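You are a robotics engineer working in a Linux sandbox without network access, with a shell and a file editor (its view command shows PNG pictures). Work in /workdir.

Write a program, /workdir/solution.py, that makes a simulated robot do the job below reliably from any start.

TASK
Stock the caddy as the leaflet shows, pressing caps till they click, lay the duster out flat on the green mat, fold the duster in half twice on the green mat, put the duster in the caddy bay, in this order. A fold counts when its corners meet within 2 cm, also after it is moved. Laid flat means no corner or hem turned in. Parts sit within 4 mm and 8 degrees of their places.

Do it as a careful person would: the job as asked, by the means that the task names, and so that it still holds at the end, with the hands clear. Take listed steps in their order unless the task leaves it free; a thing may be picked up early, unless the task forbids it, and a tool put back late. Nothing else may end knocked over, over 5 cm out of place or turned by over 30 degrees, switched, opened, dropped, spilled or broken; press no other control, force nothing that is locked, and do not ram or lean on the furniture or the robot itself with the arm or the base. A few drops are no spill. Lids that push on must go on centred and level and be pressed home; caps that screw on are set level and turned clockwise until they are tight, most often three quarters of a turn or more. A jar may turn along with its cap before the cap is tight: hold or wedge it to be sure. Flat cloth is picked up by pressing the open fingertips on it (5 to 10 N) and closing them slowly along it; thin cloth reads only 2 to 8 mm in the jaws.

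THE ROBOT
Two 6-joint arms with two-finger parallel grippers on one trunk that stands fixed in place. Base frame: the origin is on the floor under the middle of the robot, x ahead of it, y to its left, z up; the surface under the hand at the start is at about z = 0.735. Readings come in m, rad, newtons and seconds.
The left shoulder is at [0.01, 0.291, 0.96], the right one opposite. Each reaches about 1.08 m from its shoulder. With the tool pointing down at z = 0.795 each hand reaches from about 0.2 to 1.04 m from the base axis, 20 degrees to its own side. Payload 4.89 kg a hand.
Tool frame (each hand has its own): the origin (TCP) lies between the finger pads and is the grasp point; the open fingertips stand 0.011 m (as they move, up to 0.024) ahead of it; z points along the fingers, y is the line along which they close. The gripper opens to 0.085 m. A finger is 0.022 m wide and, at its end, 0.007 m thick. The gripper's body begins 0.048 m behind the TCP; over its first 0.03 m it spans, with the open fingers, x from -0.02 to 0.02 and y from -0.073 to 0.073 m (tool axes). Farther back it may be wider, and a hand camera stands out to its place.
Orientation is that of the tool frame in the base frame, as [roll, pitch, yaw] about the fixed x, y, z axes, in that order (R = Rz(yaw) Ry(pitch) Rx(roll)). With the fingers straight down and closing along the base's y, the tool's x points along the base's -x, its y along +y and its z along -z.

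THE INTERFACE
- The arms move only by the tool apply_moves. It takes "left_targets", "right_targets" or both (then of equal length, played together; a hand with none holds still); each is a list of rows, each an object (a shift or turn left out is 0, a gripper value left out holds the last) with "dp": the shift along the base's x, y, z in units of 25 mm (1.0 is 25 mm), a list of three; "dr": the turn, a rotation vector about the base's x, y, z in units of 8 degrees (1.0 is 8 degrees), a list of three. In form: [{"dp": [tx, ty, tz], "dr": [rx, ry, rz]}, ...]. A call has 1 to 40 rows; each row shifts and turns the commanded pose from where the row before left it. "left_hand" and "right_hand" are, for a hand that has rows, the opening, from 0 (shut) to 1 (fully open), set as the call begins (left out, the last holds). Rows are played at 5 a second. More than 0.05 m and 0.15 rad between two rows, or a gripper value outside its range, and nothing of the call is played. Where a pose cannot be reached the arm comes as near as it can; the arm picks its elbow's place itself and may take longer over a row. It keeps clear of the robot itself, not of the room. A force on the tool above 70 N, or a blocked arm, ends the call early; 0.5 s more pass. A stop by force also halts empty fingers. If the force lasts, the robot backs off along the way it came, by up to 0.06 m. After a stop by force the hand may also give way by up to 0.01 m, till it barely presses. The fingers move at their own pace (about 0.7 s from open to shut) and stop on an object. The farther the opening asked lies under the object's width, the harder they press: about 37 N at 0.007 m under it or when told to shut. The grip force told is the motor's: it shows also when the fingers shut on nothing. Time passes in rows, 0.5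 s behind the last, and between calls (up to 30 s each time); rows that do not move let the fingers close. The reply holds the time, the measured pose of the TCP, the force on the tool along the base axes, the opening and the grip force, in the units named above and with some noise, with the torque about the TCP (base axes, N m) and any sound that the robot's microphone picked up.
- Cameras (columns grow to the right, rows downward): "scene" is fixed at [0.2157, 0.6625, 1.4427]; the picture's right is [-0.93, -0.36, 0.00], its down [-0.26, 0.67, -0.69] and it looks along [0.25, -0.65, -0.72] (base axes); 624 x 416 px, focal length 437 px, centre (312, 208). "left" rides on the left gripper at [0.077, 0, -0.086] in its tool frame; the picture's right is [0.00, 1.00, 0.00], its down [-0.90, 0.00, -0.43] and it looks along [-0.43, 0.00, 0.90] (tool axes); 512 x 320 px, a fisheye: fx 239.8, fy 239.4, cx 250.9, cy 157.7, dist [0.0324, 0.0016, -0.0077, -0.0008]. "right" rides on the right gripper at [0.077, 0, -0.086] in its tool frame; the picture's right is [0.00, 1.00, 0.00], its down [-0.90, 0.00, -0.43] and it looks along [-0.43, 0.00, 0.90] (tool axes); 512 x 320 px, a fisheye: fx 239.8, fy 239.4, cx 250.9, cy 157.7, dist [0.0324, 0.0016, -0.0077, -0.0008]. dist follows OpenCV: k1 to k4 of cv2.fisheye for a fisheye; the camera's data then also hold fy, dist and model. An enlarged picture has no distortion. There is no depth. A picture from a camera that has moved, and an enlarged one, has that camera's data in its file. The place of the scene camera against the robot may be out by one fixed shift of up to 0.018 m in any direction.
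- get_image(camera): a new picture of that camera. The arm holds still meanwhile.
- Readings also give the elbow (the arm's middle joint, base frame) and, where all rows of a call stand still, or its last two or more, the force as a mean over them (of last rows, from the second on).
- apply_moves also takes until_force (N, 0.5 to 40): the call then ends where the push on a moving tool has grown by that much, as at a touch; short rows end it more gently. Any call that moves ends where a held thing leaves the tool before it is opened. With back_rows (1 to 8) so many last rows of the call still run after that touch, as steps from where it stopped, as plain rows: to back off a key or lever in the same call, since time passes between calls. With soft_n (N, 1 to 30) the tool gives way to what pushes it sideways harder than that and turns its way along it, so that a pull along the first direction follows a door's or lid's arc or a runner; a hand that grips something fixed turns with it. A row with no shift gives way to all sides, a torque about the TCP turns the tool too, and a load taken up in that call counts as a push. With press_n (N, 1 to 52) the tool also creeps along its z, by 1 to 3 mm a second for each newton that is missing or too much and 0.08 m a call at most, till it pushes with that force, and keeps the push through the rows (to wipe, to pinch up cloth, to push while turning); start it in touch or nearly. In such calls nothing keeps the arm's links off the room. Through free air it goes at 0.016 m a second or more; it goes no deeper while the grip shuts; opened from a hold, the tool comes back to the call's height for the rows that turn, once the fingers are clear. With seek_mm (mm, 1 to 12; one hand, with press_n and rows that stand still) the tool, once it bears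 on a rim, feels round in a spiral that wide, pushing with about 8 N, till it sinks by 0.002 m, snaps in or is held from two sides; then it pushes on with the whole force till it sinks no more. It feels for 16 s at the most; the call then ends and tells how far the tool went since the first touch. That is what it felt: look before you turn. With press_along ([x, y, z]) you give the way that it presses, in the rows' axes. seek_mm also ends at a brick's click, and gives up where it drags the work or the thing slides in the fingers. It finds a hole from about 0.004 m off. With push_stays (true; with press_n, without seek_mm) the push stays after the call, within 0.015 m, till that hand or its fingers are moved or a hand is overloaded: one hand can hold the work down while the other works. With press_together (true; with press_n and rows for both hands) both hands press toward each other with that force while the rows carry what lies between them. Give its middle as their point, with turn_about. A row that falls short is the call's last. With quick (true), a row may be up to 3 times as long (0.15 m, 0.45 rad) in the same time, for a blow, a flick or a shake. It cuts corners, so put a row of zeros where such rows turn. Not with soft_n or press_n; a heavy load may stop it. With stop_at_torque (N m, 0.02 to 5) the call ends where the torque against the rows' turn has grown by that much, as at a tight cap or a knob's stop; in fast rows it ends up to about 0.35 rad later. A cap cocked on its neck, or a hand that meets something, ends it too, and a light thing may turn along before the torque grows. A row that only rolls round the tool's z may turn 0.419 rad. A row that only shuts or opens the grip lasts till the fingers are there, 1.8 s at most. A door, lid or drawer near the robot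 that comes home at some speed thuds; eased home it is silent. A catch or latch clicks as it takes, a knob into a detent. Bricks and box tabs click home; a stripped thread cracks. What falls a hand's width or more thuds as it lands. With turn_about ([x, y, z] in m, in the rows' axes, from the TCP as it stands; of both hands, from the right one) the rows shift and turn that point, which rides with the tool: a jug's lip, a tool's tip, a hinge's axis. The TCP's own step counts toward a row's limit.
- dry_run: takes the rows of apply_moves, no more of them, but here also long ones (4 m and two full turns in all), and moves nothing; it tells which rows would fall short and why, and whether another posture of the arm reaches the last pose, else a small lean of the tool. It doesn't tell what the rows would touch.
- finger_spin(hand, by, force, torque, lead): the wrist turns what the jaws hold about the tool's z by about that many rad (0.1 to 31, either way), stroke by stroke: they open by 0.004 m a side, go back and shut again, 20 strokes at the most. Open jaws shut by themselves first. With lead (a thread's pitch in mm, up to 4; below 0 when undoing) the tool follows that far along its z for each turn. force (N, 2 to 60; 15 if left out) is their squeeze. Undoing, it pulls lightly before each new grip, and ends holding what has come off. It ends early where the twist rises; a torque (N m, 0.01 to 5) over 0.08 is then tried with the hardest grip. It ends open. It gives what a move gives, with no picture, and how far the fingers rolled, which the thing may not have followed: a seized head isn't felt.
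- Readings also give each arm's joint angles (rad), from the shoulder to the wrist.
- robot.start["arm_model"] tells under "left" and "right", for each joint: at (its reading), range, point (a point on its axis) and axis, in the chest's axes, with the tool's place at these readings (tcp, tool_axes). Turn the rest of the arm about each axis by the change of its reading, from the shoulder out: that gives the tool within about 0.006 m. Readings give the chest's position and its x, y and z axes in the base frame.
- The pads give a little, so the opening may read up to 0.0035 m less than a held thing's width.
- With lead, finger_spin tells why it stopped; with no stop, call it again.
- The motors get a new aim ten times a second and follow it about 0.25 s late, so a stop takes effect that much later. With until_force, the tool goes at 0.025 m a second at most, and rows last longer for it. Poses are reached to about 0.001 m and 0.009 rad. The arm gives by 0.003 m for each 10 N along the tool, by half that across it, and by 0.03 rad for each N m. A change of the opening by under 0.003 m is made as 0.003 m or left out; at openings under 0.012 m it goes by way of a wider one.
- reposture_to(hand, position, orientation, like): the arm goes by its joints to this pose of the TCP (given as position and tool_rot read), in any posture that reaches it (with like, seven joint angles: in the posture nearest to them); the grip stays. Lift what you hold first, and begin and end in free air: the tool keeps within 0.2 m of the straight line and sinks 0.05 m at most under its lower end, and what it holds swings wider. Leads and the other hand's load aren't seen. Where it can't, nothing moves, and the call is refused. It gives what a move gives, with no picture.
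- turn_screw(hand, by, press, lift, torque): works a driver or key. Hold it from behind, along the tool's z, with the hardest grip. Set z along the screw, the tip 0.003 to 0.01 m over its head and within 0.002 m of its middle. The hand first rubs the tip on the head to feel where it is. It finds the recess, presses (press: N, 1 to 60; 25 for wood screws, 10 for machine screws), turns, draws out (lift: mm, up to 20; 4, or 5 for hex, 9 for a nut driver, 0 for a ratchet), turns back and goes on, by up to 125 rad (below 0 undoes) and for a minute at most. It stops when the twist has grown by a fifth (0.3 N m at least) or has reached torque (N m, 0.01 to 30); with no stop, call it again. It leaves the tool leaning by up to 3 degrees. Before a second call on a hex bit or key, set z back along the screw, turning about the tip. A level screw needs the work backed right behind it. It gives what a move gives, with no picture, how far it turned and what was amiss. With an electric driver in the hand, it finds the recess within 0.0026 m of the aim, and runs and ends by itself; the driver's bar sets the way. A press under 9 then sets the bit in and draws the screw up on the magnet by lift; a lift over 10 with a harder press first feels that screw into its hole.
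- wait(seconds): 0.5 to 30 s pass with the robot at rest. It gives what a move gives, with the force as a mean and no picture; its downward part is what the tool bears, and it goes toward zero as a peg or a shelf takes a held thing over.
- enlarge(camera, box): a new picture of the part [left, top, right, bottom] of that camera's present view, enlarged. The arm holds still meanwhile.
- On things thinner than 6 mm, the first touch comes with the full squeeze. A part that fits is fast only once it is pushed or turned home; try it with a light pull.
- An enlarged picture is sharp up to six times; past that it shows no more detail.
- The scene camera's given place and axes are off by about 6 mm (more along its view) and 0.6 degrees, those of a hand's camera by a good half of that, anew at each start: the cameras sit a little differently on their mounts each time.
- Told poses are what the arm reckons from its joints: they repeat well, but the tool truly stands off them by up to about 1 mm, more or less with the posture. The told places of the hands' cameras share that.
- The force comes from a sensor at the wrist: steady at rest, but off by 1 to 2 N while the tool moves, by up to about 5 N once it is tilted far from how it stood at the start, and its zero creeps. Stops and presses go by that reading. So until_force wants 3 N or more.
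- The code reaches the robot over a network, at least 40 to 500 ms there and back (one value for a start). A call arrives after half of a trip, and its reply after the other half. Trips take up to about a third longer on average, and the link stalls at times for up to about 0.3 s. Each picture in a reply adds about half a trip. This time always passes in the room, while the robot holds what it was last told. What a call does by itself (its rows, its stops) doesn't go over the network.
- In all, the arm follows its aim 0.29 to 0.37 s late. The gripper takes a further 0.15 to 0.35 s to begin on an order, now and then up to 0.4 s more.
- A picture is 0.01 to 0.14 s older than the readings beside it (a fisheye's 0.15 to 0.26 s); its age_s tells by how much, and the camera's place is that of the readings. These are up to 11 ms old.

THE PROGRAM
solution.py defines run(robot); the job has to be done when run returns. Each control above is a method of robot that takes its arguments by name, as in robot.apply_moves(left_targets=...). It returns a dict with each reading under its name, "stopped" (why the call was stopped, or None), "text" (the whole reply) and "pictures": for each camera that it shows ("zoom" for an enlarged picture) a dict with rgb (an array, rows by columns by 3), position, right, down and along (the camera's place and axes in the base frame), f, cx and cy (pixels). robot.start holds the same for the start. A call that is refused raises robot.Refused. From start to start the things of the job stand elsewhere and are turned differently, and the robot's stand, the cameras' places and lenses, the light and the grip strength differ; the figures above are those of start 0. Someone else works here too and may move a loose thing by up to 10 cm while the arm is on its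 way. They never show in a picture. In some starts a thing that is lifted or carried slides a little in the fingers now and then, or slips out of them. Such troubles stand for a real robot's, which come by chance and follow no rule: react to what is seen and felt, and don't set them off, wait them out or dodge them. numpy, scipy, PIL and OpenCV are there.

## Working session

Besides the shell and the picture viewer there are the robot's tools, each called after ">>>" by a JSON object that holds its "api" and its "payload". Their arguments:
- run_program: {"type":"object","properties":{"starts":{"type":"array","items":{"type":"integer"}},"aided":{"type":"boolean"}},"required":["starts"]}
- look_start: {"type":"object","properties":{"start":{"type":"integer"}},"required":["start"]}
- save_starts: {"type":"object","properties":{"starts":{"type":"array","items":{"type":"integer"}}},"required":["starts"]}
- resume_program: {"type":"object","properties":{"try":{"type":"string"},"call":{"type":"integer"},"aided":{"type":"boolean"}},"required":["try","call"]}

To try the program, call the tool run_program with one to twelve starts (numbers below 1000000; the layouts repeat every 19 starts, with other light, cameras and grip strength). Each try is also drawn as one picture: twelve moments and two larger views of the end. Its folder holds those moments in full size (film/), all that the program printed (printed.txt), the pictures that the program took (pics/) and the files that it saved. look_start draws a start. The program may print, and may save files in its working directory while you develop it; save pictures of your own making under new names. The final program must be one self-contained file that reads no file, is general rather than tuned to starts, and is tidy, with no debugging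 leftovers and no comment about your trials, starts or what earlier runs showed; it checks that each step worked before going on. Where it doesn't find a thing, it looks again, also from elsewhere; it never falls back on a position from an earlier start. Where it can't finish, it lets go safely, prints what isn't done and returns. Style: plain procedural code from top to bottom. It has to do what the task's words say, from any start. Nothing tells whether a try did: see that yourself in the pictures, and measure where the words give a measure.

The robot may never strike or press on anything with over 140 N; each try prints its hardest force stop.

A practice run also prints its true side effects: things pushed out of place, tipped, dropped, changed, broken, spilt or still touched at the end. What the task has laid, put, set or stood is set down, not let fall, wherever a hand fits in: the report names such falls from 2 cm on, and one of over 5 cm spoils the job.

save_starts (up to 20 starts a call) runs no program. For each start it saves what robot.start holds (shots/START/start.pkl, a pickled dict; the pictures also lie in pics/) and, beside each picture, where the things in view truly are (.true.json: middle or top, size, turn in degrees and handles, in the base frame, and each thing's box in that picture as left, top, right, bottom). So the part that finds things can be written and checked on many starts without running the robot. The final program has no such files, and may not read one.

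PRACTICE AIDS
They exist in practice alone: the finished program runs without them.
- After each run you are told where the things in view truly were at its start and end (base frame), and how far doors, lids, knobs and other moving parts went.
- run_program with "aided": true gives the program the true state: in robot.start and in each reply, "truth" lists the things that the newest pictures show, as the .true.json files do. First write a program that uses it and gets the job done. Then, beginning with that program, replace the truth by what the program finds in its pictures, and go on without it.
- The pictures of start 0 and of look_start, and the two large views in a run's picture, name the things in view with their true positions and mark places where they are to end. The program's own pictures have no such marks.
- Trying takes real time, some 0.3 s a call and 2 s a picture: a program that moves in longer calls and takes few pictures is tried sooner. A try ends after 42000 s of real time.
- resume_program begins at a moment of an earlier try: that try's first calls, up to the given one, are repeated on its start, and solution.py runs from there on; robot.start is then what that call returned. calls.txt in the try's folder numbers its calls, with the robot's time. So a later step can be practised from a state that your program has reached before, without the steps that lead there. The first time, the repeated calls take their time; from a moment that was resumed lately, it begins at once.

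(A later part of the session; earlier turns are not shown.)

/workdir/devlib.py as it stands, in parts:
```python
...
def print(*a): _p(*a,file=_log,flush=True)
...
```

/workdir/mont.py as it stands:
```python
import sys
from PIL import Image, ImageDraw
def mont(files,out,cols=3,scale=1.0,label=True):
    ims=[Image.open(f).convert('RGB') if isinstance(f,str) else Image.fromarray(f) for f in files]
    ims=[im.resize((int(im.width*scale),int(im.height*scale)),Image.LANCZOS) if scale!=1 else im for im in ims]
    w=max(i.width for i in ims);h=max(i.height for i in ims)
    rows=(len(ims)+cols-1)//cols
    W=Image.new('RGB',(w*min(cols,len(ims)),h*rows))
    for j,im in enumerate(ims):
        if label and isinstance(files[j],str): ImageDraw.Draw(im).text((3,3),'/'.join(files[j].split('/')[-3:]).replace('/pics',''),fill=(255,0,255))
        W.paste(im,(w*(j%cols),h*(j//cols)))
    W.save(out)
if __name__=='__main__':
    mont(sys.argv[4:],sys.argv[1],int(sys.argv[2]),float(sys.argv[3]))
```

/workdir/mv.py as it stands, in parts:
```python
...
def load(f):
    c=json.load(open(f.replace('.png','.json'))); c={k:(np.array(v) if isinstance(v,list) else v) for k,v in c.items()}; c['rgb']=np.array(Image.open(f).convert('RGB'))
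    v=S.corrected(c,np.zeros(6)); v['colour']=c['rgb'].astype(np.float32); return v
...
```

View /workdir/runs/094_start197/film.png

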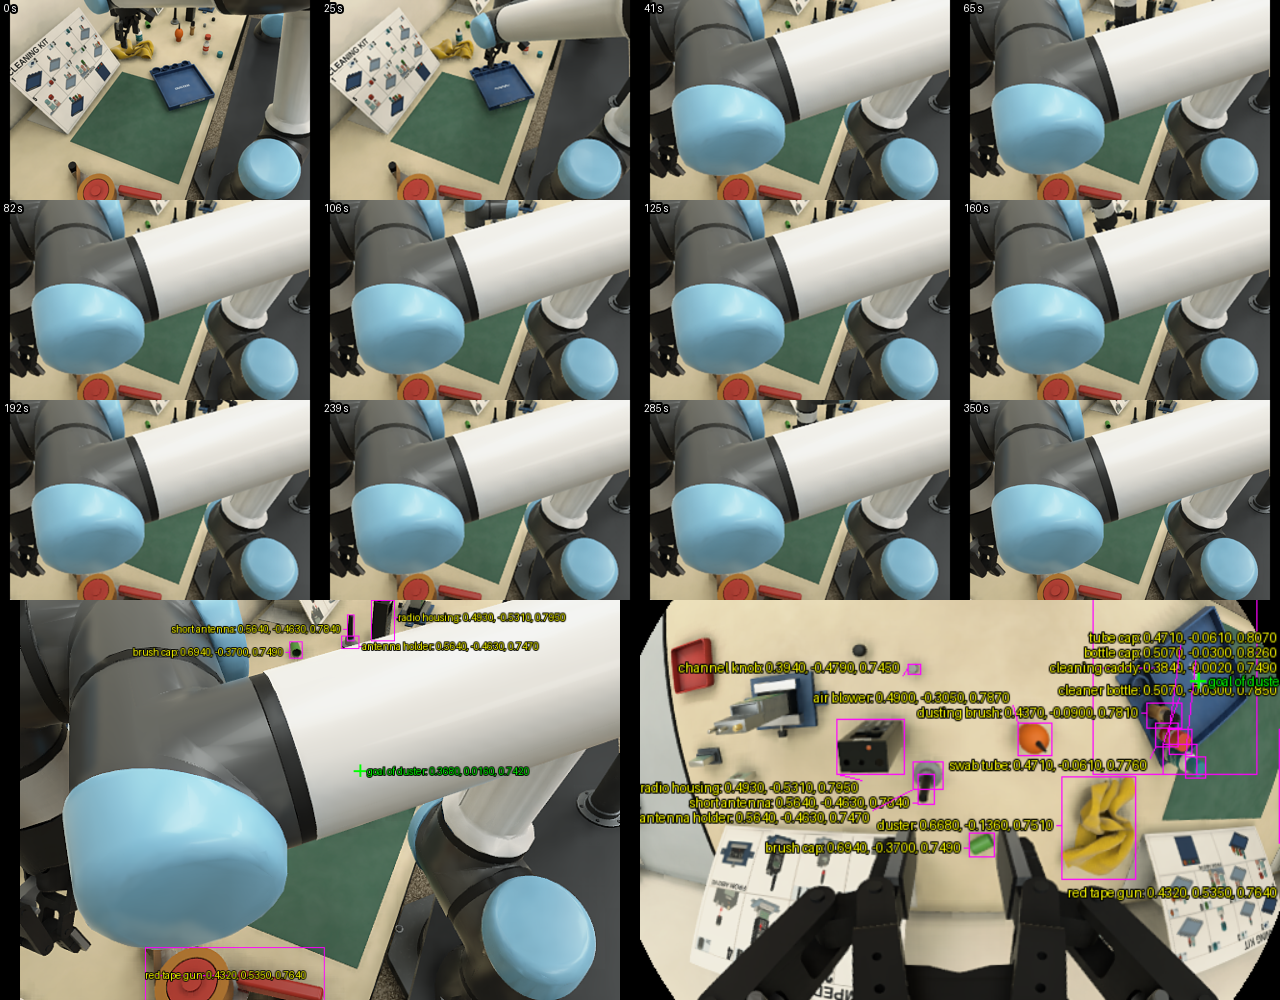

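```bash
cd /workdir; cat runs/094_start197/printed.txt; ls runs/094_start197 shots/7 shots/7/pics; python3 - <<'P'
import json,glob
for f in glob.glob('/workdir/shots/7/pics/*.true.json'):
    d=json.load(open(f)); d=d if isinstance(d,list) else d.get('things',d)
    print(f.split('/')[-1],[t['name'] for t in d if 'carton' not in t['name']])
    for t in d:
        if 'leaf' in t['name'] or 'sheet' in t['name']: print(t)
P
python3 - <<'P'
import sys,cv2; sys.path.insert(0,'/workdir')
from mont import mont
ims=[]
for r,ns in (('193',(257,258,269,270)),('197',(310,314))):
    for n in ns:
        im=cv2.resize(cv2.imread(f'/workdir/runs/094_start{r}/pics/{n}_zoom.png'),(330,330)); cv2.putText(im,f'{r}:{n}',(3,15),0,0.5,(0,0,255),1); ims.append(im)
mont(ims,'/workdir/v/b.png',3)
P
```

```text
not done: stock the caddy; make room on the mat; lay the duster flat, fold it twice and put it in the bay; put the caddy back; check the caddy - an arm ran into something
runs/094_start197:
calls.txt
film
film.png
pics
printed.txt
solution.py

shots/7:
pics
start.pkl

shots/7/pics:
000_left.json
000_left.png
000_left.true.json
000_right.json
000_right.png
000_right.true.json
000_scene.json
000_scene.png
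000_scene.true.json
000_scene.true.json ['cleaning caddy', 'cleaner bottle', 'swab tube', 'dusting brush', 'air blower', 'bottle cap', 'tube cap', 'brush cap', 'duster', 'green mat', 'caddy bay', 'short antenna', 'antenna holder', 'radio housing', 'leaflet', 'channel knob']
{'name': 'leaflet', 'centre': [0.787, 0.184, 0.868], 'size': [0.42, 0.193, 0.265], 'yaw': -90.0, 'tilt': 0, 'foot_top_z': [0.735, 1.0], 'box': [0, 14, 230, 275]}
000_right.true.json ['cleaning caddy', 'cleaner bottle', 'swab tube', 'dusting brush', 'air blower', 'bottle cap', 'tube cap', 'brush cap', 'duster', 'green mat', 'caddy bay', 'short antenna', 'antenna holder', 'radio housing', 'leaflet', 'channel knob']
{'name': 'leaflet', 'centre': [0.787, 0.184, 0.868], 'size': [0.42, 0.193, 0.265], 'yaw': -90.0, 'tilt': 0, 'foot_top_z': [0.735, 1.0], 'box': [379, 148, 530, 360]}
000_left.true.json ['cleaning caddy', 'cleaner bottle', 'swab tube', 'dusting brush', 'air blower', 'bottle cap', 'tube cap', 'brush cap', 'duster', 'green mat', 'caddy bay', 'short antenna', 'antenna holder', 'radio housing', 'leaflet', 'channel knob']
{'name': 'leaflet', 'centre': [0.787, 0.184, 0.868], 'size': [0.42, 0.193, 0.265], 'yaw': -90.0, 'tilt': 0, 'foot_top_z': [0.735, 1.0], 'box': [141, 173, 433, 349]}
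```

View /workdir/v/b.png

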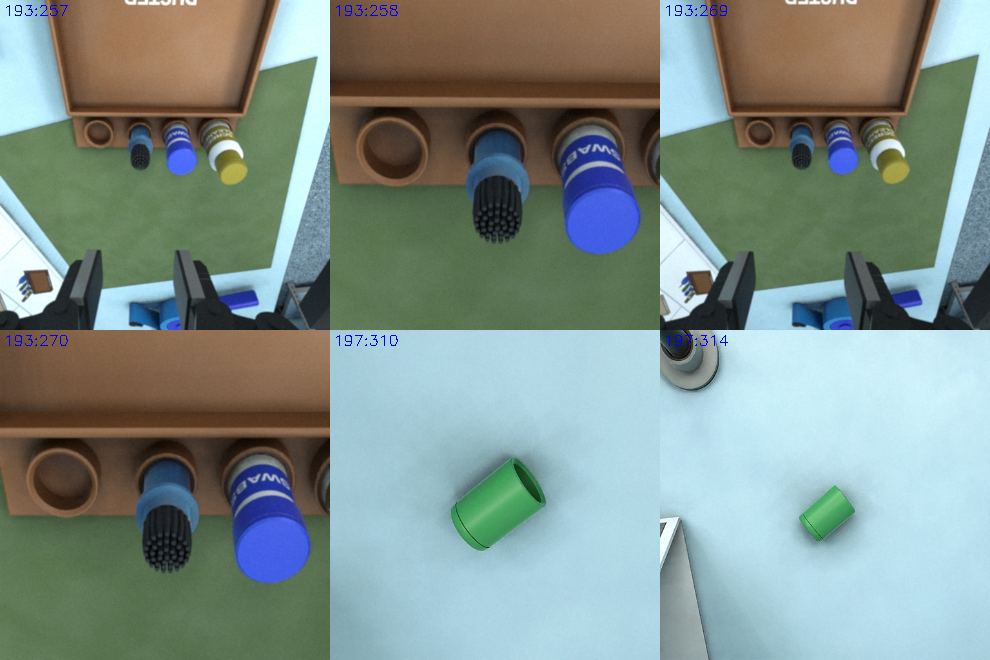

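```bash
cd /workdir; cat src/p1_base.py
```

```text
"""Stock the cleaning caddy, spread the duster, fold it twice and put it in the caddy bay.

A hand's pose is six numbers: the TCP (x, y, z), the yaw of the tool, and its lean, a level
vector that points where the fingers point and is as long as their angle from straight down.
"""
import cv2
import numpy as np
from scipy import ndimage
from scipy.optimize import least_squares
from scipy.spatial import ConvexHull
from scipy.spatial.transform import Rotation

TABLE = 0.735
OPEN = 0.085
CLEAR = 0.93
UP = np.array([0.0, 0.0, 1.0])
SIDE = {"left": 1, "right": -1}
OTHER = {"left": "right", "right": "left"}
DOWN = np.diag([-1.0, 1.0, -1.0])
LENS = np.array([0.077, 0.0, -0.086])
LENS_AXES = np.array([[0.0, -0.903, -0.43], [1.0, 0.0, 0.0], [0.0, -0.43, 0.903]])

# Hue from and to, in degrees, and the least and most saturation.
PAINTS = {"red": (345, 17, 0.45, 2), "orange": (17, 30, 0.62, 2), "brown": (25, 41, 0.42, 0.75),
          "yellow": (38, 64, 0.46, 2), "green": (78, 122, 0.40, 2), "mat": (112, 160, 0.17, 0.45),
          "teal": (160, 198, 0.25, 2), "blue": (198, 240, 0.20, 2)}

bot = {}


# ---------------------------------------------------------------- geometry

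def heading(angle):
    return np.array([np.cos(angle), np.sin(angle), 0.0])


def bearing(vector):
    return np.arctan2(vector[1], vector[0])


def spin(angle):
    return Rotation.from_rotvec([0.0, 0.0, angle]).as_matrix()


def wrap(angle, period=2 * np.pi):
    return (angle + period / 2) % period - period / 2


def length(vector):
    return np.linalg.norm(vector, axis=-1)


def unit(vector):
    return vector / (length(vector)[..., None] + 1e-12)


def at_height(point, z):
    return np.array([point[0], point[1], z])


def pose(point, yaw=0.0, lean=0.0, toward=None):
    """The fingers lean toward the bearing given, or else away from the hand's camera."""
    way = heading(yaw if toward is None else toward)
    return np.array([*point, yaw, lean * way[0], lean * way[1]])


def shifted(start, shift):
    return start + np.array([*shift, 0.0, 0.0, 0.0])


def raised(where, z):
    return np.array([where[0], where[1], z, *where[3:]])


def tool_axes(where):
    return Rotation.from_rotvec([where[5], -where[4], 0.0]).as_matrix() @ spin(where[3]) @ DOWN


def pose_from(point, axes, near):
    """The pose with these tool axes, its yaw counted so as to lie near the one given."""
    lean = unit(axes[:2, 2]) * np.arccos(np.clip(-axes[2, 2], -1, 1))
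    twist = Rotation.from_rotvec([lean[1], -lean[0], 0.0]).as_matrix().T @ axes @ DOWN
    return np.array([*point, near + wrap(bearing(twist[:, 0]) - near), *lean])


def carried(where, point, goal, turn):
    """The pose at which a point that rides with the tool is at the goal, after a turn by that rotation vector."""
    turning = Rotation.from_rotvec(turn).as_matrix()
    return pose_from(goal + turning @ (where[:3] - point), turning @ tool_axes(where), where[3] + turn[2])


def fingertips(where):
    return where[:3] + 0.024 * tool_axes(where)[:, 2]


def gripping(point, fingers, closing, near):
    """The pose with the shut fingertips at the point, the fingers pointing and closing those ways, near that yaw."""
    return pose_from(point - 0.024 * fingers, np.array([np.cross(closing, fingers), closing, fingers]).T, near)


def on_tips(point, yaw, lean):
    """The pose at which the shut fingertips are at the point."""
    where = np.array([0.0, 0.0, 0.0, yaw, lean[0], lean[1]])
    return shifted(where, point - fingertips(where))


# ---------------------------------------------------------------- readings and moves

def here(hand):
    now = bot["now"]
    axes = Rotation.from_euler("xyz", now[hand + "_tool_rot"]).as_matrix()
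    joints = now[hand + "_joint angles"]
    return pose_from(now[hand + "_position"], axes, SIDE[hand] * (joints[6] - joints[0]))


def gap(hand):
    return bot["now"][hand + "_gripper_width"]


def easy_yaw(hand, point):
    """The yaw at which the wrist stands in the middle of its range."""
    reach = point[:2] - shoulder(hand)[:2]
    return bearing(reach) + SIDE[hand] * np.arcsin(min(1.0, 0.13 / length(reach)))


def wrist_spared(hand, where, turn):
    """The grip, or the same one with the hand half a turn round if its wrist would come to its end during the turn."""
    off = where[3] + turn / 2 - easy_yaw(hand, where)
    if abs(off) + abs(turn) / 2 < 2.5 or abs(off) < np.pi / 2:
        return where
    return np.array([*where[:3], where[3] - np.pi * np.sign(off), *where[4:]])


def rows_through(start, path):
    rows = []
    for before, after in zip([start, *path], path):
        turn = Rotation.from_matrix(tool_axes(after) @ tool_axes(before).T).as_rotvec()
        rows.append({"dp": ((after[:3] - before[:3]) / 0.025).tolist(),
                     "dr": (turn / np.radians(8)).tolist()})
    return rows


def play(paths, jaws=None, **options):
    """Run the hands through lists of poses; returns why they were stopped, or None."""
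    rows = {hand: rows_through(here(hand), path) for hand, path in paths.items()}
    for hand, opening in (jaws or {}).items():
        options[hand + "_hand"] = float(np.clip(opening / OPEN, 0, 1))
    count = len(next(iter(rows.values())))
    calls = -(-count // 40)
    for k in range(calls):
        part = slice(k * count // calls, (k + 1) * count // calls)
        targets = {hand + "_targets": rows[hand][part] for hand in rows}
        bot["now"] = bot["robot"].apply_moves(**targets, **options)
        bot["clicks"] += sum(line.startswith("heard") and ("snap" in line or "click" in line)
                             for line in bot["now"]["text"].splitlines())
        stopped = bot["now"]["stopped"]
        if stopped and ("passed its limit" in stopped or "blocked" in stopped):
            bot["now"] = bot["robot"].apply_moves(**{hand + "_targets": [{"dp": [0.0, 0.0, 0.3]}] for hand in rows})
            raise RuntimeError("an arm ran into something")
        if stopped:
            return stopped
    return None


def line(starts, goals, step=0.045, turn=0.13, ease=0.0):
    """Straight paths of equal length; ease, up to 1, softens their start and end."""
    need = max(max(length(goals[h][:3] - starts[h][:3]) / step,
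                   (abs(goals[h][3] - starts[h][3]) + length(goals[h][4:] - starts[h][4:])) / turn)
               for h in goals)
    count = max(1, int(np.ceil(need * (1 + ease))))
    share = np.arange(1, count + 1) / count
    share = share - ease * np.sin(2 * np.pi * share) / (2 * np.pi)
    return {h: [starts[h] + s * (goals[h] - starts[h]) for s in share] for h in goals}


def route(stops, **pace):
    """One path through several sets of goals."""
    starts = {hand: here(hand) for hand in stops[0]}
    paths = {hand: [] for hand in starts}
    for goals in stops:
        for hand, part in line(starts, goals, **pace).items():
            paths[hand] += part
        starts = goals
    return paths


def move(*stops, jaws=None, **pace):
    """Go through the goals; False if something left the fingers on the way."""
    if play(route(stops, **pace), jaws):
        return False
    for _ in range(2):
        if max(length(here(hand)[:3] - goal[:3]) for hand, goal in stops[-1].items()) < 0.015:
            return True
        play(route(stops[-1:], step=0.02))
    raise RuntimeError("a hand can't get to where it is needed")


def short_hands(*stops):
    paths = route(stops, step=0.25, turn=0.6)
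    targets = {hand + "_targets": rows_through(here(hand), paths[hand]) for hand in paths}
    text = bot["robot"].dry_run(**targets)["text"]
    if "every row is in reach" in text:
        return []
    return [hand for hand in paths if hand + " hand would" in text] or list(paths)


def reachable(*stops):
    return not short_hands(*stops)


def shoulder(hand):
    return np.array([0.06, 0.42 * SIDE[hand], 0.96])


def eased(hand, where, level_pads):
    """The pose leaning a little more, so that a far wrist comes nearer and one at the body moves off."""
    wrist = where[:3] - 0.26 * tool_axes(where)[:, 2]
    change = np.zeros(3)
    if length(wrist - shoulder(hand)) > 0.80:
        change = unit(at_height(wrist - shoulder(hand), 0.0))
    elif wrist[0] < 0.36:
        change = heading(np.pi)
    if level_pads:
        change = heading(where[3]) * np.sign(change @ heading(where[3]))
    return on_tips(fingertips(where), where[3], where[4:] + 0.1 * change[:2])


def within_reach(*stops, level_pads=False):
    """The goals, with the hands leaning as they must to get there; None if no lean will do."""
    for _ in range(5 if level_pads else 9):
        short = short_hands(*stops)
        if not short:
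            return stops
        stops = [{hand: eased(hand, where, level_pads) if hand in short else where for hand, where in goals.items()}
                 for goals in stops]
    return None


def stay(hands, rows=2, jaws=None, **options):
    return play({hand: [here(hand)] * rows for hand in hands}, jaws, **options)


def set_jaws(jaws):
    stay(list(jaws), 2, jaws)


def feel(goals, newtons, step=0.005):
    """Creep toward the goals; True if something was met on the way."""
    return play(route([goals], step=step), until_force=newtons) is not None


def parked(hand):
    return pose([0.46, 0.50 * SIDE[hand] + 0.08, 1.10])


def risen(hand, z):
    """The hand's pose at least that high, and drawn in as far as the arm's length calls for."""
    where = raised(here(hand), max(z, here(hand)[2]))
    reach = where[:3] - 0.242 * tool_axes(where)[:, 2] - shoulder(hand)
    return shifted(where, -max(0.0, length(reach) - 0.87) * unit(at_height(reach, 0.0)))


def park(*hands):
    """Rise clear of everything on the table, then go aside."""
    hands = [hand for hand in hands if length(here(hand) - parked(hand)) > 0.03]
    if hands:
        move({hand: risen(hand, 0.95) for hand in hands}, {hand: parked(hand) for hand in hands})


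# ---------------------------------------------------------------- cameras

def corrected(view, mount):
    """The view with its camera shifted and turned by mount, in the tool's axes."""
    told = np.array([view["right"], view["down"], view["along"]]).T
    return dict(view, origin=view["position"] + view["tool"] @ mount[:3],
                axes=Rotation.from_rotvec(view["tool"] @ mount[3:]).as_matrix() @ told)


def project(view, points):
    x, y, z = np.moveaxis((points - view["origin"]) @ view["axes"], -1, 0)
    if view.get("model") != "fisheye":
        z = np.maximum(z, 1e-4)
        return np.stack([view["cx"] + view["f"] * x / z, view["cy"] + view["f"] * y / z], -1)
    off = np.hypot(x, y) + 1e-12
    angle = np.arctan2(off, z)
    scale = angle * np.polyval([*view["dist"][::-1], 1.0], angle ** 2) / off
    return np.stack([view["cx"] + view["f"] * x * scale, view["cy"] + view["fy"] * y * scale], -1)


def look(hand, point, size):
    """An enlarged picture of a field of that size round the point."""
    where = here(hand)
    axes = tool_axes(where)
    lens = dict(bot["lens"][hand], origin=where[:3] + axes @ LENS, axes=axes @ LENS_AXES)
    half = min(158.0, lens["f"] * np.arctan(size / 2 / length(point - lens["origin"])))
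    u, v = np.clip(project(lens, point), half, np.array([512, 320]) - half)
    box = [float(edge) for edge in (u - half, v - half, u + half, v + half)]
    picture = bot["robot"].enlarge(camera=hand, box=box)["pictures"]["zoom"]
    view = dict(picture, tool=axes, size=size, colour=picture["rgb"].astype(np.float32) * bot["balance"][hand])
    log_view(view)
    return corrected(view, bot["mount"][hand])


def viewpoint(point, distance, yaw=0.0, slant=0.0, toward=None):
    """The pose from which the camera sees the point clear of the fingers, at that slant from above."""
    where = pose([0.0, 0.0, 0.0], yaw, slant, toward)
    where[4:] -= 0.15 * heading(yaw)[:2]
    where[:3] = point - tool_axes(where) @ (LENS + distance * np.array([-np.sin(0.15), 0.0, np.cos(0.15)]))
    return where


def go_and_face(hand, point, distance, yaw=0.0, slant=0.0, toward=None):
    """Rise, and go to that viewpoint or one like it that is in reach."""
    above = {hand: risen(hand, CLEAR)}
    goals = [viewpoint(point, distance, yaw + turn, slant * share, toward)
             for share in (1.0, 0.6) for turn in (0.0, 0.7, -0.7, 1.4, -1.4)]
    goals += [viewpoint(point, distance, yaw, slant + more) for more in (0.15, 0.3, 0.6)]
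    goal = next((goal for goal in goals if reachable(above, {hand: goal})), None)
    if goal is not None:
        move(above, {hand: goal})
        stay([hand], 1)


def look_from(hand, point, distance, yaw=0.0, slant=0.0, toward=None, field=0.74):
    """A picture from that viewpoint; field is its size as a share of the distance."""
    go_and_face(hand, point, distance, yaw, slant, toward)
    return look(hand, point, field * distance)


def sample(image, pixels):
    pixels = pixels.astype(np.float32)
    return cv2.remap(image, pixels[..., 0], pixels[..., 1], cv2.INTER_LINEAR)


def plan_view(view, centre, half, z, cell=0.001):
    """The picture laid out on a level plane: its colours, and the place of each cell."""
    steps = np.arange(half, -half, -cell)
    x, y = np.meshgrid(centre[0] + steps, centre[1] + steps, indexing="ij")
    places = np.stack([x, y, np.full_like(x, z)], -1)
    return sample(view["colour"], project(view, places)), places


def tint(colour):
    """Hue in degrees, saturation from 0 to 1, and brightness."""
    soft = cv2.GaussianBlur(colour, (3, 3), 0)
    return np.moveaxis(cv2.cvtColor(soft, cv2.COLOR_RGB2HSV), -1, 0)


def paint(colour, name):
    hue, saturation, brightness = tint(colour)
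    if name == "black":
        return brightness < 0.3 * np.percentile(brightness, 90)
    hue_from, hue_to, least, most = PAINTS[name]
    return ((hue - hue_from) % 360 < (hue_to - hue_from) % 360) & (least < saturation) & (saturation < most) & (brightness > 20)


def largest(mask):
    labels, count = ndimage.label(mask)
    if count == 0:
        return mask
    return labels == 1 + np.argmax(np.bincount(labels.ravel())[1:])


def on_level(view, pixel, z):
    """Where the line of sight through a pixel meets that height."""
    ray = view["axes"] @ [pixel[0] - view["cx"], pixel[1] - view["cy"], view["f"]]
    return view["origin"] + ray * (z - view["origin"][2]) / min(ray[2], -1e-6)
```

```bash
cd /workdir; sed -n 1,330p src/p2_parts.py
```

```text
# ---------------------------------------------------------------- shapes of the rigid things

def turned(*pieces):
    """A round thing as convex pieces, each given by its paint and its (height, radius) steps in mm."""
    circle = np.array([heading(k * np.pi / 12) for k in range(24)])
    return [(name, np.vstack([r * circle + z * UP for z, r in steps]) / 1000) for name, *steps in pieces]


def block(xs, ys, zs):
    return np.array([[x, y, z] for x in xs for y in ys for z in zs]) / 1000


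# lead: how far it slides into its place. grip and waist: where to hold it standing and lying.
# spare: how much higher it can be held to keep the duster out of the grip.
PARTS = {
    "bottle": dict(socket=0, lead=0.014, grip=0.058, spare=0.017, waist=0.040, width=0.034, shape=turned(
        (None, (0, 17), (22, 17)), ("teal", (22, 17), (60, 17)), (None, (60, 17), (68, 17), (72.5, 13)),
        ("black", (72.5, 6.5), (82, 6.3), (88, 5)))),
    "bottle cap": dict(socket=0, lead=0.016, onto="bottle", seat=0.0725, grip=0.028, waist=0.0125, width=0.027, shape=turned(
        ("teal", (0, 13.3), (21.5, 13.3), (25, 11.5)))),
    "tube": dict(socket=1, lead=0.014, grip=0.055, waist=0.033, width=0.028, shape=turned(
        (None, (0, 14), (23, 14)), ("red", (23, 14), (50, 14)), (None, (50, 14), (57, 14)),
        (None, (57, 11.5), (64, 11.5), (70, 9)))),
    "tube cap": dict(socket=1, lead=0.013, onto="tube", seat=0.057, grip=0.027, waist=0.010, width=0.031, shape=turned(
        ("red", (0, 15.4), (18.5, 15.4), (20, 14.5)))),
    "brush": dict(socket=2, lead=0.014, grip=0.071, waist=0.024, width=0.021, shape=turned(
        ("brown", (0, 11), (39, 11)), ("brown", (39, 11), (42, 14), (45, 14)), (None, (45, 10.3), (56.5, 10.3)),
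        ("black", (56.5, 10.2), (70, 10.2), (79, 9.3)))),
    "brush cap": dict(socket=2, lead=0.035, onto="brush", seat=0.045, grip=0.036, waist=0.020, width=0.028, shape=turned(
        ("green", (0, 14), (37.5, 14), (40, 12.5)))),
    "blower": dict(socket=3, lead=0.014, grip=0.061, waist=0.046, width=0.042, shape=turned(
        ("orange", (0, 13.3), (18, 13.3)),
        ("orange", (18, 13.3), (27, 18.5), (37, 21), (46, 21.5), (56, 19.8), (66, 15), (72.5, 4.5)),
        ("black", (72.5, 4.3), (104, 2)))),
}

# The caddy's own axes start under the middle of the bay, with x toward the sockets.
SOCKETS = np.array([[125.7, 74.0, 6.0], [125.7, 26.0, 6.0], [125.7, -18.2, 6.0], [125.7, -68.3, 6.0]]) / 1000
CADDY = [("blue", block((-101, 101), (-101, 101), (0, 24.8))), ("blue", block((101, 150), (-101, 101), (0, 5))),
         *[("blue", turned((None, (0, radius), (14, radius)))[0][1] + socket)
           for socket, radius in zip(SOCKETS, (21, 18, 15, 17.5))]]

# Ways in which a fit may shift and turn a thing.
SHIFT_X, SHIFT_Y, SHIFT_Z, TURN_Z = np.eye(6)[[0, 1, 2, 5]]


# ---------------------------------------------------------------- fitting shapes to pictures

def thing(shape, place, axes):
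    return {"shape": shape, "place": np.array(place, float), "axes": axes}


def nudged(item, change):
    return thing(item["shape"], item["place"] + change[:3], Rotation.from_rotvec(change[3:]).as_matrix() @ item["axes"])


def point_of(item, own):
    return item["place"] + own @ item["axes"].T


def paints_of(item):
    return sorted({name for name, _ in item["shape"] if name})


def mask_of(view, name):
    """Where the picture shows that paint; the lettering on the labels is filled in."""
    if name not in view:
        view[name] = paint(view["colour"], name)
        if name in ("teal", "red"):
            across = 1 + 2 * round(0.0012 * len(view[name]) / view["size"])
            brush = cv2.getStructuringElement(cv2.MORPH_ELLIPSE, (across, across))
            view[name] = cv2.morphologyEx(view[name].astype(np.uint8), cv2.MORPH_CLOSE, brush) > 0
    return view[name]


def beyond(view, item, name, pixels):
    """How far, in mm, each pixel lies outside what the thing would show of that paint."""
    eye = (view["origin"] - item["place"]) @ item["axes"][:, 2]
    outside = np.full(len(pixels), 1e3)
    for own_name, points in sorted(item["shape"], key=lambda piece: -abs(piece[1][:, 2].mean() - eye)):
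        sides = ConvexHull(project(view, point_of(item, points))).equations
        off = (pixels @ sides[:, :2].T + sides[:, 2]).max(1)
        outside = np.minimum(outside, off) if own_name == name else np.maximum(outside, -off)
    depth = (point_of(item, item["shape"][-1][1].mean(0) / 2) - view["origin"]) @ view["axes"][:, 2]
    return outside * 1000 * depth / view["f"]


def borders(view, item, within):
    """For each of the thing's paints, the pixels on that paint's border close to where it is expected."""
    found = []
    for name in paints_of(item):
        mask = mask_of(view, name)
        border = ndimage.binary_dilation(mask) & ~ndimage.binary_erosion(mask, border_value=1)
        pixels = np.argwhere(border)[:, ::-1].astype(float)
        pixels = pixels[np.abs(beyond(view, item, name, pixels)) < within]
        found.append((name, pixels[::1 + len(pixels) // 300]))
    return found


def fit(views, item, freedoms, reach=8.0):
    """Move the thing, in the ways that it is free to, until its outlines lie on those in the pictures."""
    ways = np.array(freedoms) * [1e-3, 1e-3, 1e-3, 0.02, 0.02, 0.02]
    for within in (reach, reach / 2.5, reach / 6):
        seen = [(view, *border) for view in views for border in borders(view, item, within)]

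        def misses(amounts):
            moved = nudged(item, amounts @ ways)
            return np.concatenate([0.05 * amounts, *(beyond(view, moved, name, pixels) for view, name, pixels in seen)])

        best = least_squares(misses, np.zeros(len(ways)), loss="cauchy", f_scale=within / 4, max_nfev=12)
        item = nudged(item, best.x @ ways)
    return item


def pixels_round(view, item):
    corners = project(view, point_of(item, np.vstack([points for _, points in item["shape"]])))
    low, high = corners.min(0), corners.max(0)
    return np.stack(np.meshgrid(*np.linspace(1.2 * low - 0.2 * high, 1.2 * high - 0.2 * low, 48).T), -1).reshape(-1, 2)


def likeness(views, item):
    """From 0 to 1, how well the pictures show the thing at that place."""
    common = either = 0
    for view in views:
        pixels = pixels_round(view, item)
        for name in paints_of(item):
            painted = sample(mask_of(view, name).astype(np.uint8), pixels[None])[0] > 0
            off = beyond(view, item, name, pixels)
            common += (painted & (off < 0)).sum()
            either += ((off < 0) | (painted & (off < 5))).sum()
    return common / max(either, 1)


def floor_at(point):
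    """The height of the table, or of the bay's floor if the point is over it."""
    caddy = bot["caddy"]
    own = (point - caddy["place"]) @ caddy["axes"]
    return caddy["place"][2] + 0.006 if np.abs(own[:2]).max() < 0.096 else TABLE


def lying_axes(way):
    return np.array([-UP, heading(way + np.pi / 2), heading(way)]).T


def lies(item):
    return abs(item["axes"][2, 2]) < 0.7


def middle_of(item):
    return point_of(item, item["shape"][-1][1][:, 2].max() / 2 * UP)


def refit(views, item, reach=8.0):
    """The part fitted anew where it rests, with its likeness."""
    item = fit(views, item, [SHIFT_X, SHIFT_Y, TURN_Z] if lies(item) else [SHIFT_X, SHIFT_Y], reach)
    return dict(item, likeness=likeness(views, item))


def centred_on(view, item, name, pixel):
    """The thing slid along the table until what it shows of that paint is centred on the pixel."""
    pixels = pixels_round(view, item)
    shown = pixels[beyond(view, item, name, pixels) < 0.5]
    if len(shown) == 0:
        return item
    z = middle_of(item)[2]
    return dict(item, place=item["place"] + on_level(view, pixel, z) - on_level(view, shown.mean(0), z))


def sightings(views, name):
    """Every patch of the part's paint in the first view, taken as that part standing and as that part lying."""
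    view, shape = views[0], PARTS[name]["shape"]
    main = next(paint_name for paint_name, _ in shape if paint_name)
    height, radius = shape[-1][1][:, 2].max(), max(points[:, 0].max() for _, points in shape)
    labels, count = ndimage.label(ndimage.binary_closing(mask_of(view, main), iterations=3))
    found = []
    for k in range(1, count + 1):
        pixels = np.argwhere(labels == k)[:, ::-1]
        spot = on_level(view, pixels.mean(0), TABLE + height / 2)
        if not 0.6e-4 < len(pixels) * (length(spot - view["origin"]) / view["f"]) ** 2 < 35e-4:
            continue
        foot = at_height(spot, floor_at(spot))
        guesses = [thing(shape, foot + radius * UP - height / 2 * heading(way), lying_axes(way))
                   for way in np.arange(12) * np.pi / 6]
        upright, *fallen = [centred_on(view, item, main, pixels.mean(0)) for item in [thing(shape, foot, np.eye(3)), *guesses]]
        found += [refit(views, upright), refit(views, max(fallen, key=lambda item: likeness(views, item)))]
    return found


# ---------------------------------------------------------------- finding the caddy and the parts

def locate_caddy(hand):
    """Look for the caddy from high up; its lettering tells which end is the bay."""
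    for x, y in ((0.48, -0.05), (0.50, -0.25), (0.50, 0.15), (0.65, -0.10)):
        spot = np.array([x, y, TABLE])
        colour, places = plan_view(look_from(hand, spot, 0.55, 0.0, 0.15, field=1.5), spot, 0.33, TABLE + 0.015, 0.003)
        blue = largest(ndimage.binary_opening(paint(colour, "blue"), iterations=2))
        if blue.sum() < 1000:
            continue
        spot = places[blue].mean(0)
        view = look_from(hand, spot, 0.48, easy_yaw(hand, spot), 0.1)
        colour, places = plan_view(view, spot, 0.22, TABLE + 0.02, 0.002)
        blue = largest(ndimage.binary_opening(paint(colour, "blue"), iterations=2))
        if blue.sum() < 5000:
            continue
        centre, sides, angle = cv2.minAreaRect((places[blue][:, :2] * 1000).astype(np.float32))
        way = np.radians(angle) + (np.pi / 2 if sides[1] > sides[0] else 0.0)
        ends = [thing(CADDY, at_height(np.array(centre) / 1000, TABLE + 0.001) - 0.0245 * heading(w), spin(w))
                for w in (way, way + np.pi)]
        letters = np.array([[[u, v, 0.006] for u in np.arange(-0.01, 0.01, 0.001) for v in np.arange(-0.03, 0.03, 0.001)]])
        caddy = min(ends, key=lambda end: sample(mask_of(view, "blue").astype(np.uint8),
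                                                 project(view, point_of(end, letters))).sum())
        caddy = fit([view], caddy, [SHIFT_X, SHIFT_Y, TURN_Z], 16.0)
        log("caddy", caddy["place"].round(4), likeness([view], caddy))
        if likeness([view], caddy) > 0.75:
            bot["caddy"] = caddy
            return view
    raise RuntimeError("the caddy is not to be seen")


def calibrate(hand):
    """From several looks at the caddy, find where it stands, the camera's colour cast and how the camera sits on the hand."""
    views = [locate_caddy(hand)]
    blue = np.median(views[0]["colour"][mask_of(views[0], "blue")], axis=0)
    bot["balance"][hand] = bot["balance"][hand] * (np.array([0.737, 1.0, 1.328]) * blue[1] / blue).astype(np.float32)
    caddy = bot["caddy"]
    for swing, aside in ((-1.4, 0.06), (-0.4, -0.07), (0.4, 0.07), (1.4, -0.06)):
        yaw = easy_yaw(hand, caddy["place"]) + swing
        spot = point_of(caddy, np.array([0.025, 0.0, 0.0])) + aside * heading(yaw + np.pi / 2) - 0.03 * heading(yaw)
        views.append(look_from(hand, spot, 0.30, yaw, 0.25, field=1.5))
    spread = np.array([0.003] * 3 + [0.006] * 3 + [0.02, 0.02, 0.0, 0.008, 0.008, 0.2])
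    change = np.zeros(12)
    for within in (14.0, 5.0, 2.0):
        seen = [borders(corrected(view, change[:6]), nudged(caddy, change[6:]), within)[0][1] for view in views]

        def misses(amounts):
            moved = nudged(caddy, (amounts * spread)[6:])
            return np.concatenate([0.3 * amounts, *(beyond(corrected(view, (amounts * spread)[:6]), moved, "blue", pixels)
                                                    for view, pixels in zip(views, seen))])

        best = least_squares(misses, change / np.maximum(spread, 1e-9), loss="cauchy", f_scale=within / 4, max_nfev=15)
        change = best.x * spread
    log("calibrated", hand, (change * 1000).round(1), np.median(np.abs(best.fun)).round(2))
    bot["mount"][hand], bot["caddy"] = change[:6], nudged(caddy, change[6:])


def track_caddy():
    """Look at the caddy and fit it anew; None if the picture's blue does not keep to its outline."""
    view = look("right", point_of(bot["caddy"], np.array([0.025, 0.0, 0.0])), 0.35)
    caddy = fit([view], bot["caddy"], [SHIFT_X, SHIFT_Y, TURN_Z], 10.0)
    pixels = np.argwhere(largest(mask_of(view, "blue")))[::17, ::-1].astype(float)
    if len(pixels) < 200:
        return None
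    off = beyond(view, caddy, "blue", pixels)
    log("track", ((caddy["place"] - bot["caddy"]["place"]) * 1000).round(1), (length(point_of(caddy, SOCKETS) - point_of(bot["caddy"], SOCKETS)).max() * 1000).round(1), (off > 2).mean().round(3), (np.abs(off) < 4).mean().round(3))
    return caddy if (off > 2).mean() < 0.015 and (np.abs(off) < 4).mean() > 0.01 else None


def caddy_stayed():
    """Look whether the caddy still stands where it did; if not, find it anew."""
    caddy = track_caddy()
    if caddy and length(point_of(caddy, SOCKETS) - point_of(bot["caddy"], SOCKETS)).max() < 0.007:
        return True
    calibrate("right")
    return False


def socket_point(name, height=0.0):
    return point_of(bot["caddy"], SOCKETS[PARTS[name]["socket"]] + height * UP)


def inspect(name, spot):
    """Look at a spot from aslant and from above; the part if it is there, and the view from above."""
    yaw = easy_yaw("right", spot)
    rivals = [other for other in PARTS if PARTS[other]["socket"] == PARTS[name]["socket"] and other not in bot["stocked"]]

    def at_spot(views):
        return [(item["likeness"] - 0.02 * lies(item), other, item) for other in rivals for item in sightings(views, other)
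                if length((middle_of(item) - spot)[:2]) < 0.035]

    for toward in (yaw, yaw + 1.6, yaw - 1.6):
        views = [look_from("right", spot, 0.30, yaw, 0.5, toward, 0.5), look_from("right", spot, 0.33, yaw)]
        found = at_spot(views)
        log("inspect", name, [(other, lies(item), round(merit, 2)) for merit, other, item in found])
        if any(merit > 0.7 for merit, _, _ in found) or all(merit < 0.8 for merit, _, _ in at_spot(views[1:])):
            break
    if all(merit < 0.6 for merit, _, _ in found):
        propped = [(other, fit(views, item, np.eye(6))) for _, other, item in found]
        found += [(likeness(views, item) - 0.15, other, item) for other, item in propped]
        log("propped", [(other, item["axes"][2, 2].round(2), item["place"][2].round(3), round(merit, 2)) for merit, other, item in found[len(propped):]])
    merit, other, item = max(found, key=lambda entry: entry[0], default=(0.0, None, None))
    return (item, views[1]) if other == name and merit > 0.5 else None


def find(name, guess=None):
    """Find a loose part: at the guess, then in the pictures at hand, then in new ones from all round."""
    found = guess is not None and inspect(name, guess)
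    if found:
        return found
    lookouts = [(0.55, -0.30, 0.3), (0.38, -0.16, 1.2), (0.72, -0.16, 0.6), (0.72, -0.46, 0.0), (0.38, -0.46, -0.9),
                (0.55, -0.30, -1.2), (0.52, 0.05, 0.9), (0.35, -0.30, 2.0), (0.78, -0.30, 0.3), (0.55, -0.62, -0.5),
                (0.52, 0.25, 1.0), (0.55, -0.10, 2.0)]
    views, tried = list(bot["survey"]), []
    for lookout in [None, *lookouts]:
        if lookout:
            views = [look_from("right", np.array([*lookout[:2], 0.76]), 0.50, lookout[2], 0.55, field=0.85)]
            bot["survey"] = bot["survey"][-5:] + views
        seen = [(item["likeness"] * (0.55 if lies(item) and name != "brush cap" else 1.0), middle_of(item))
                for view in views for item in sightings([view], name)]
        for merit, spot in sorted(seen, key=lambda entry: -entry[0]):
            taken = tried + [socket_point(other, 0.04) for other in bot["stocked"]]
            if merit < 0.35 or any(length((spot - other)[:2]) < 0.025 for other in taken):
                continue
            tried.append(spot)
            found = spot[0] > 0.15 and length((spot - shoulder("right"))[:2]) < 0.92 and inspect(name, spot)
            if found:
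                return found
    raise RuntimeError(f"the {name} is not to be found")


def clutter(view, centre, item=None):
    """Blurred plans of what stands round the centre, leaving out the given part, and of the duster."""
    colour, places = plan_view(view, centre, 0.42, TABLE + 0.01, 0.003)
    _, saturation, brightness = tint(colour)
    level = np.log(brightness + 10)
    edges = ndimage.maximum_filter(level, 3) - ndimage.minimum_filter(level, 3) > 0.25
    mat = ndimage.binary_dilation(paint(colour, "mat"), iterations=2)
    seen = ndimage.binary_erosion(brightness > 0, iterations=3)
    busy = (edges | (saturation > 0.45) | paint(colour, "blue") | paint(colour, "black")) & ~mat & seen
    if item:
        whole = dict(item, shape=[("any", points) for _, points in item["shape"]])
```

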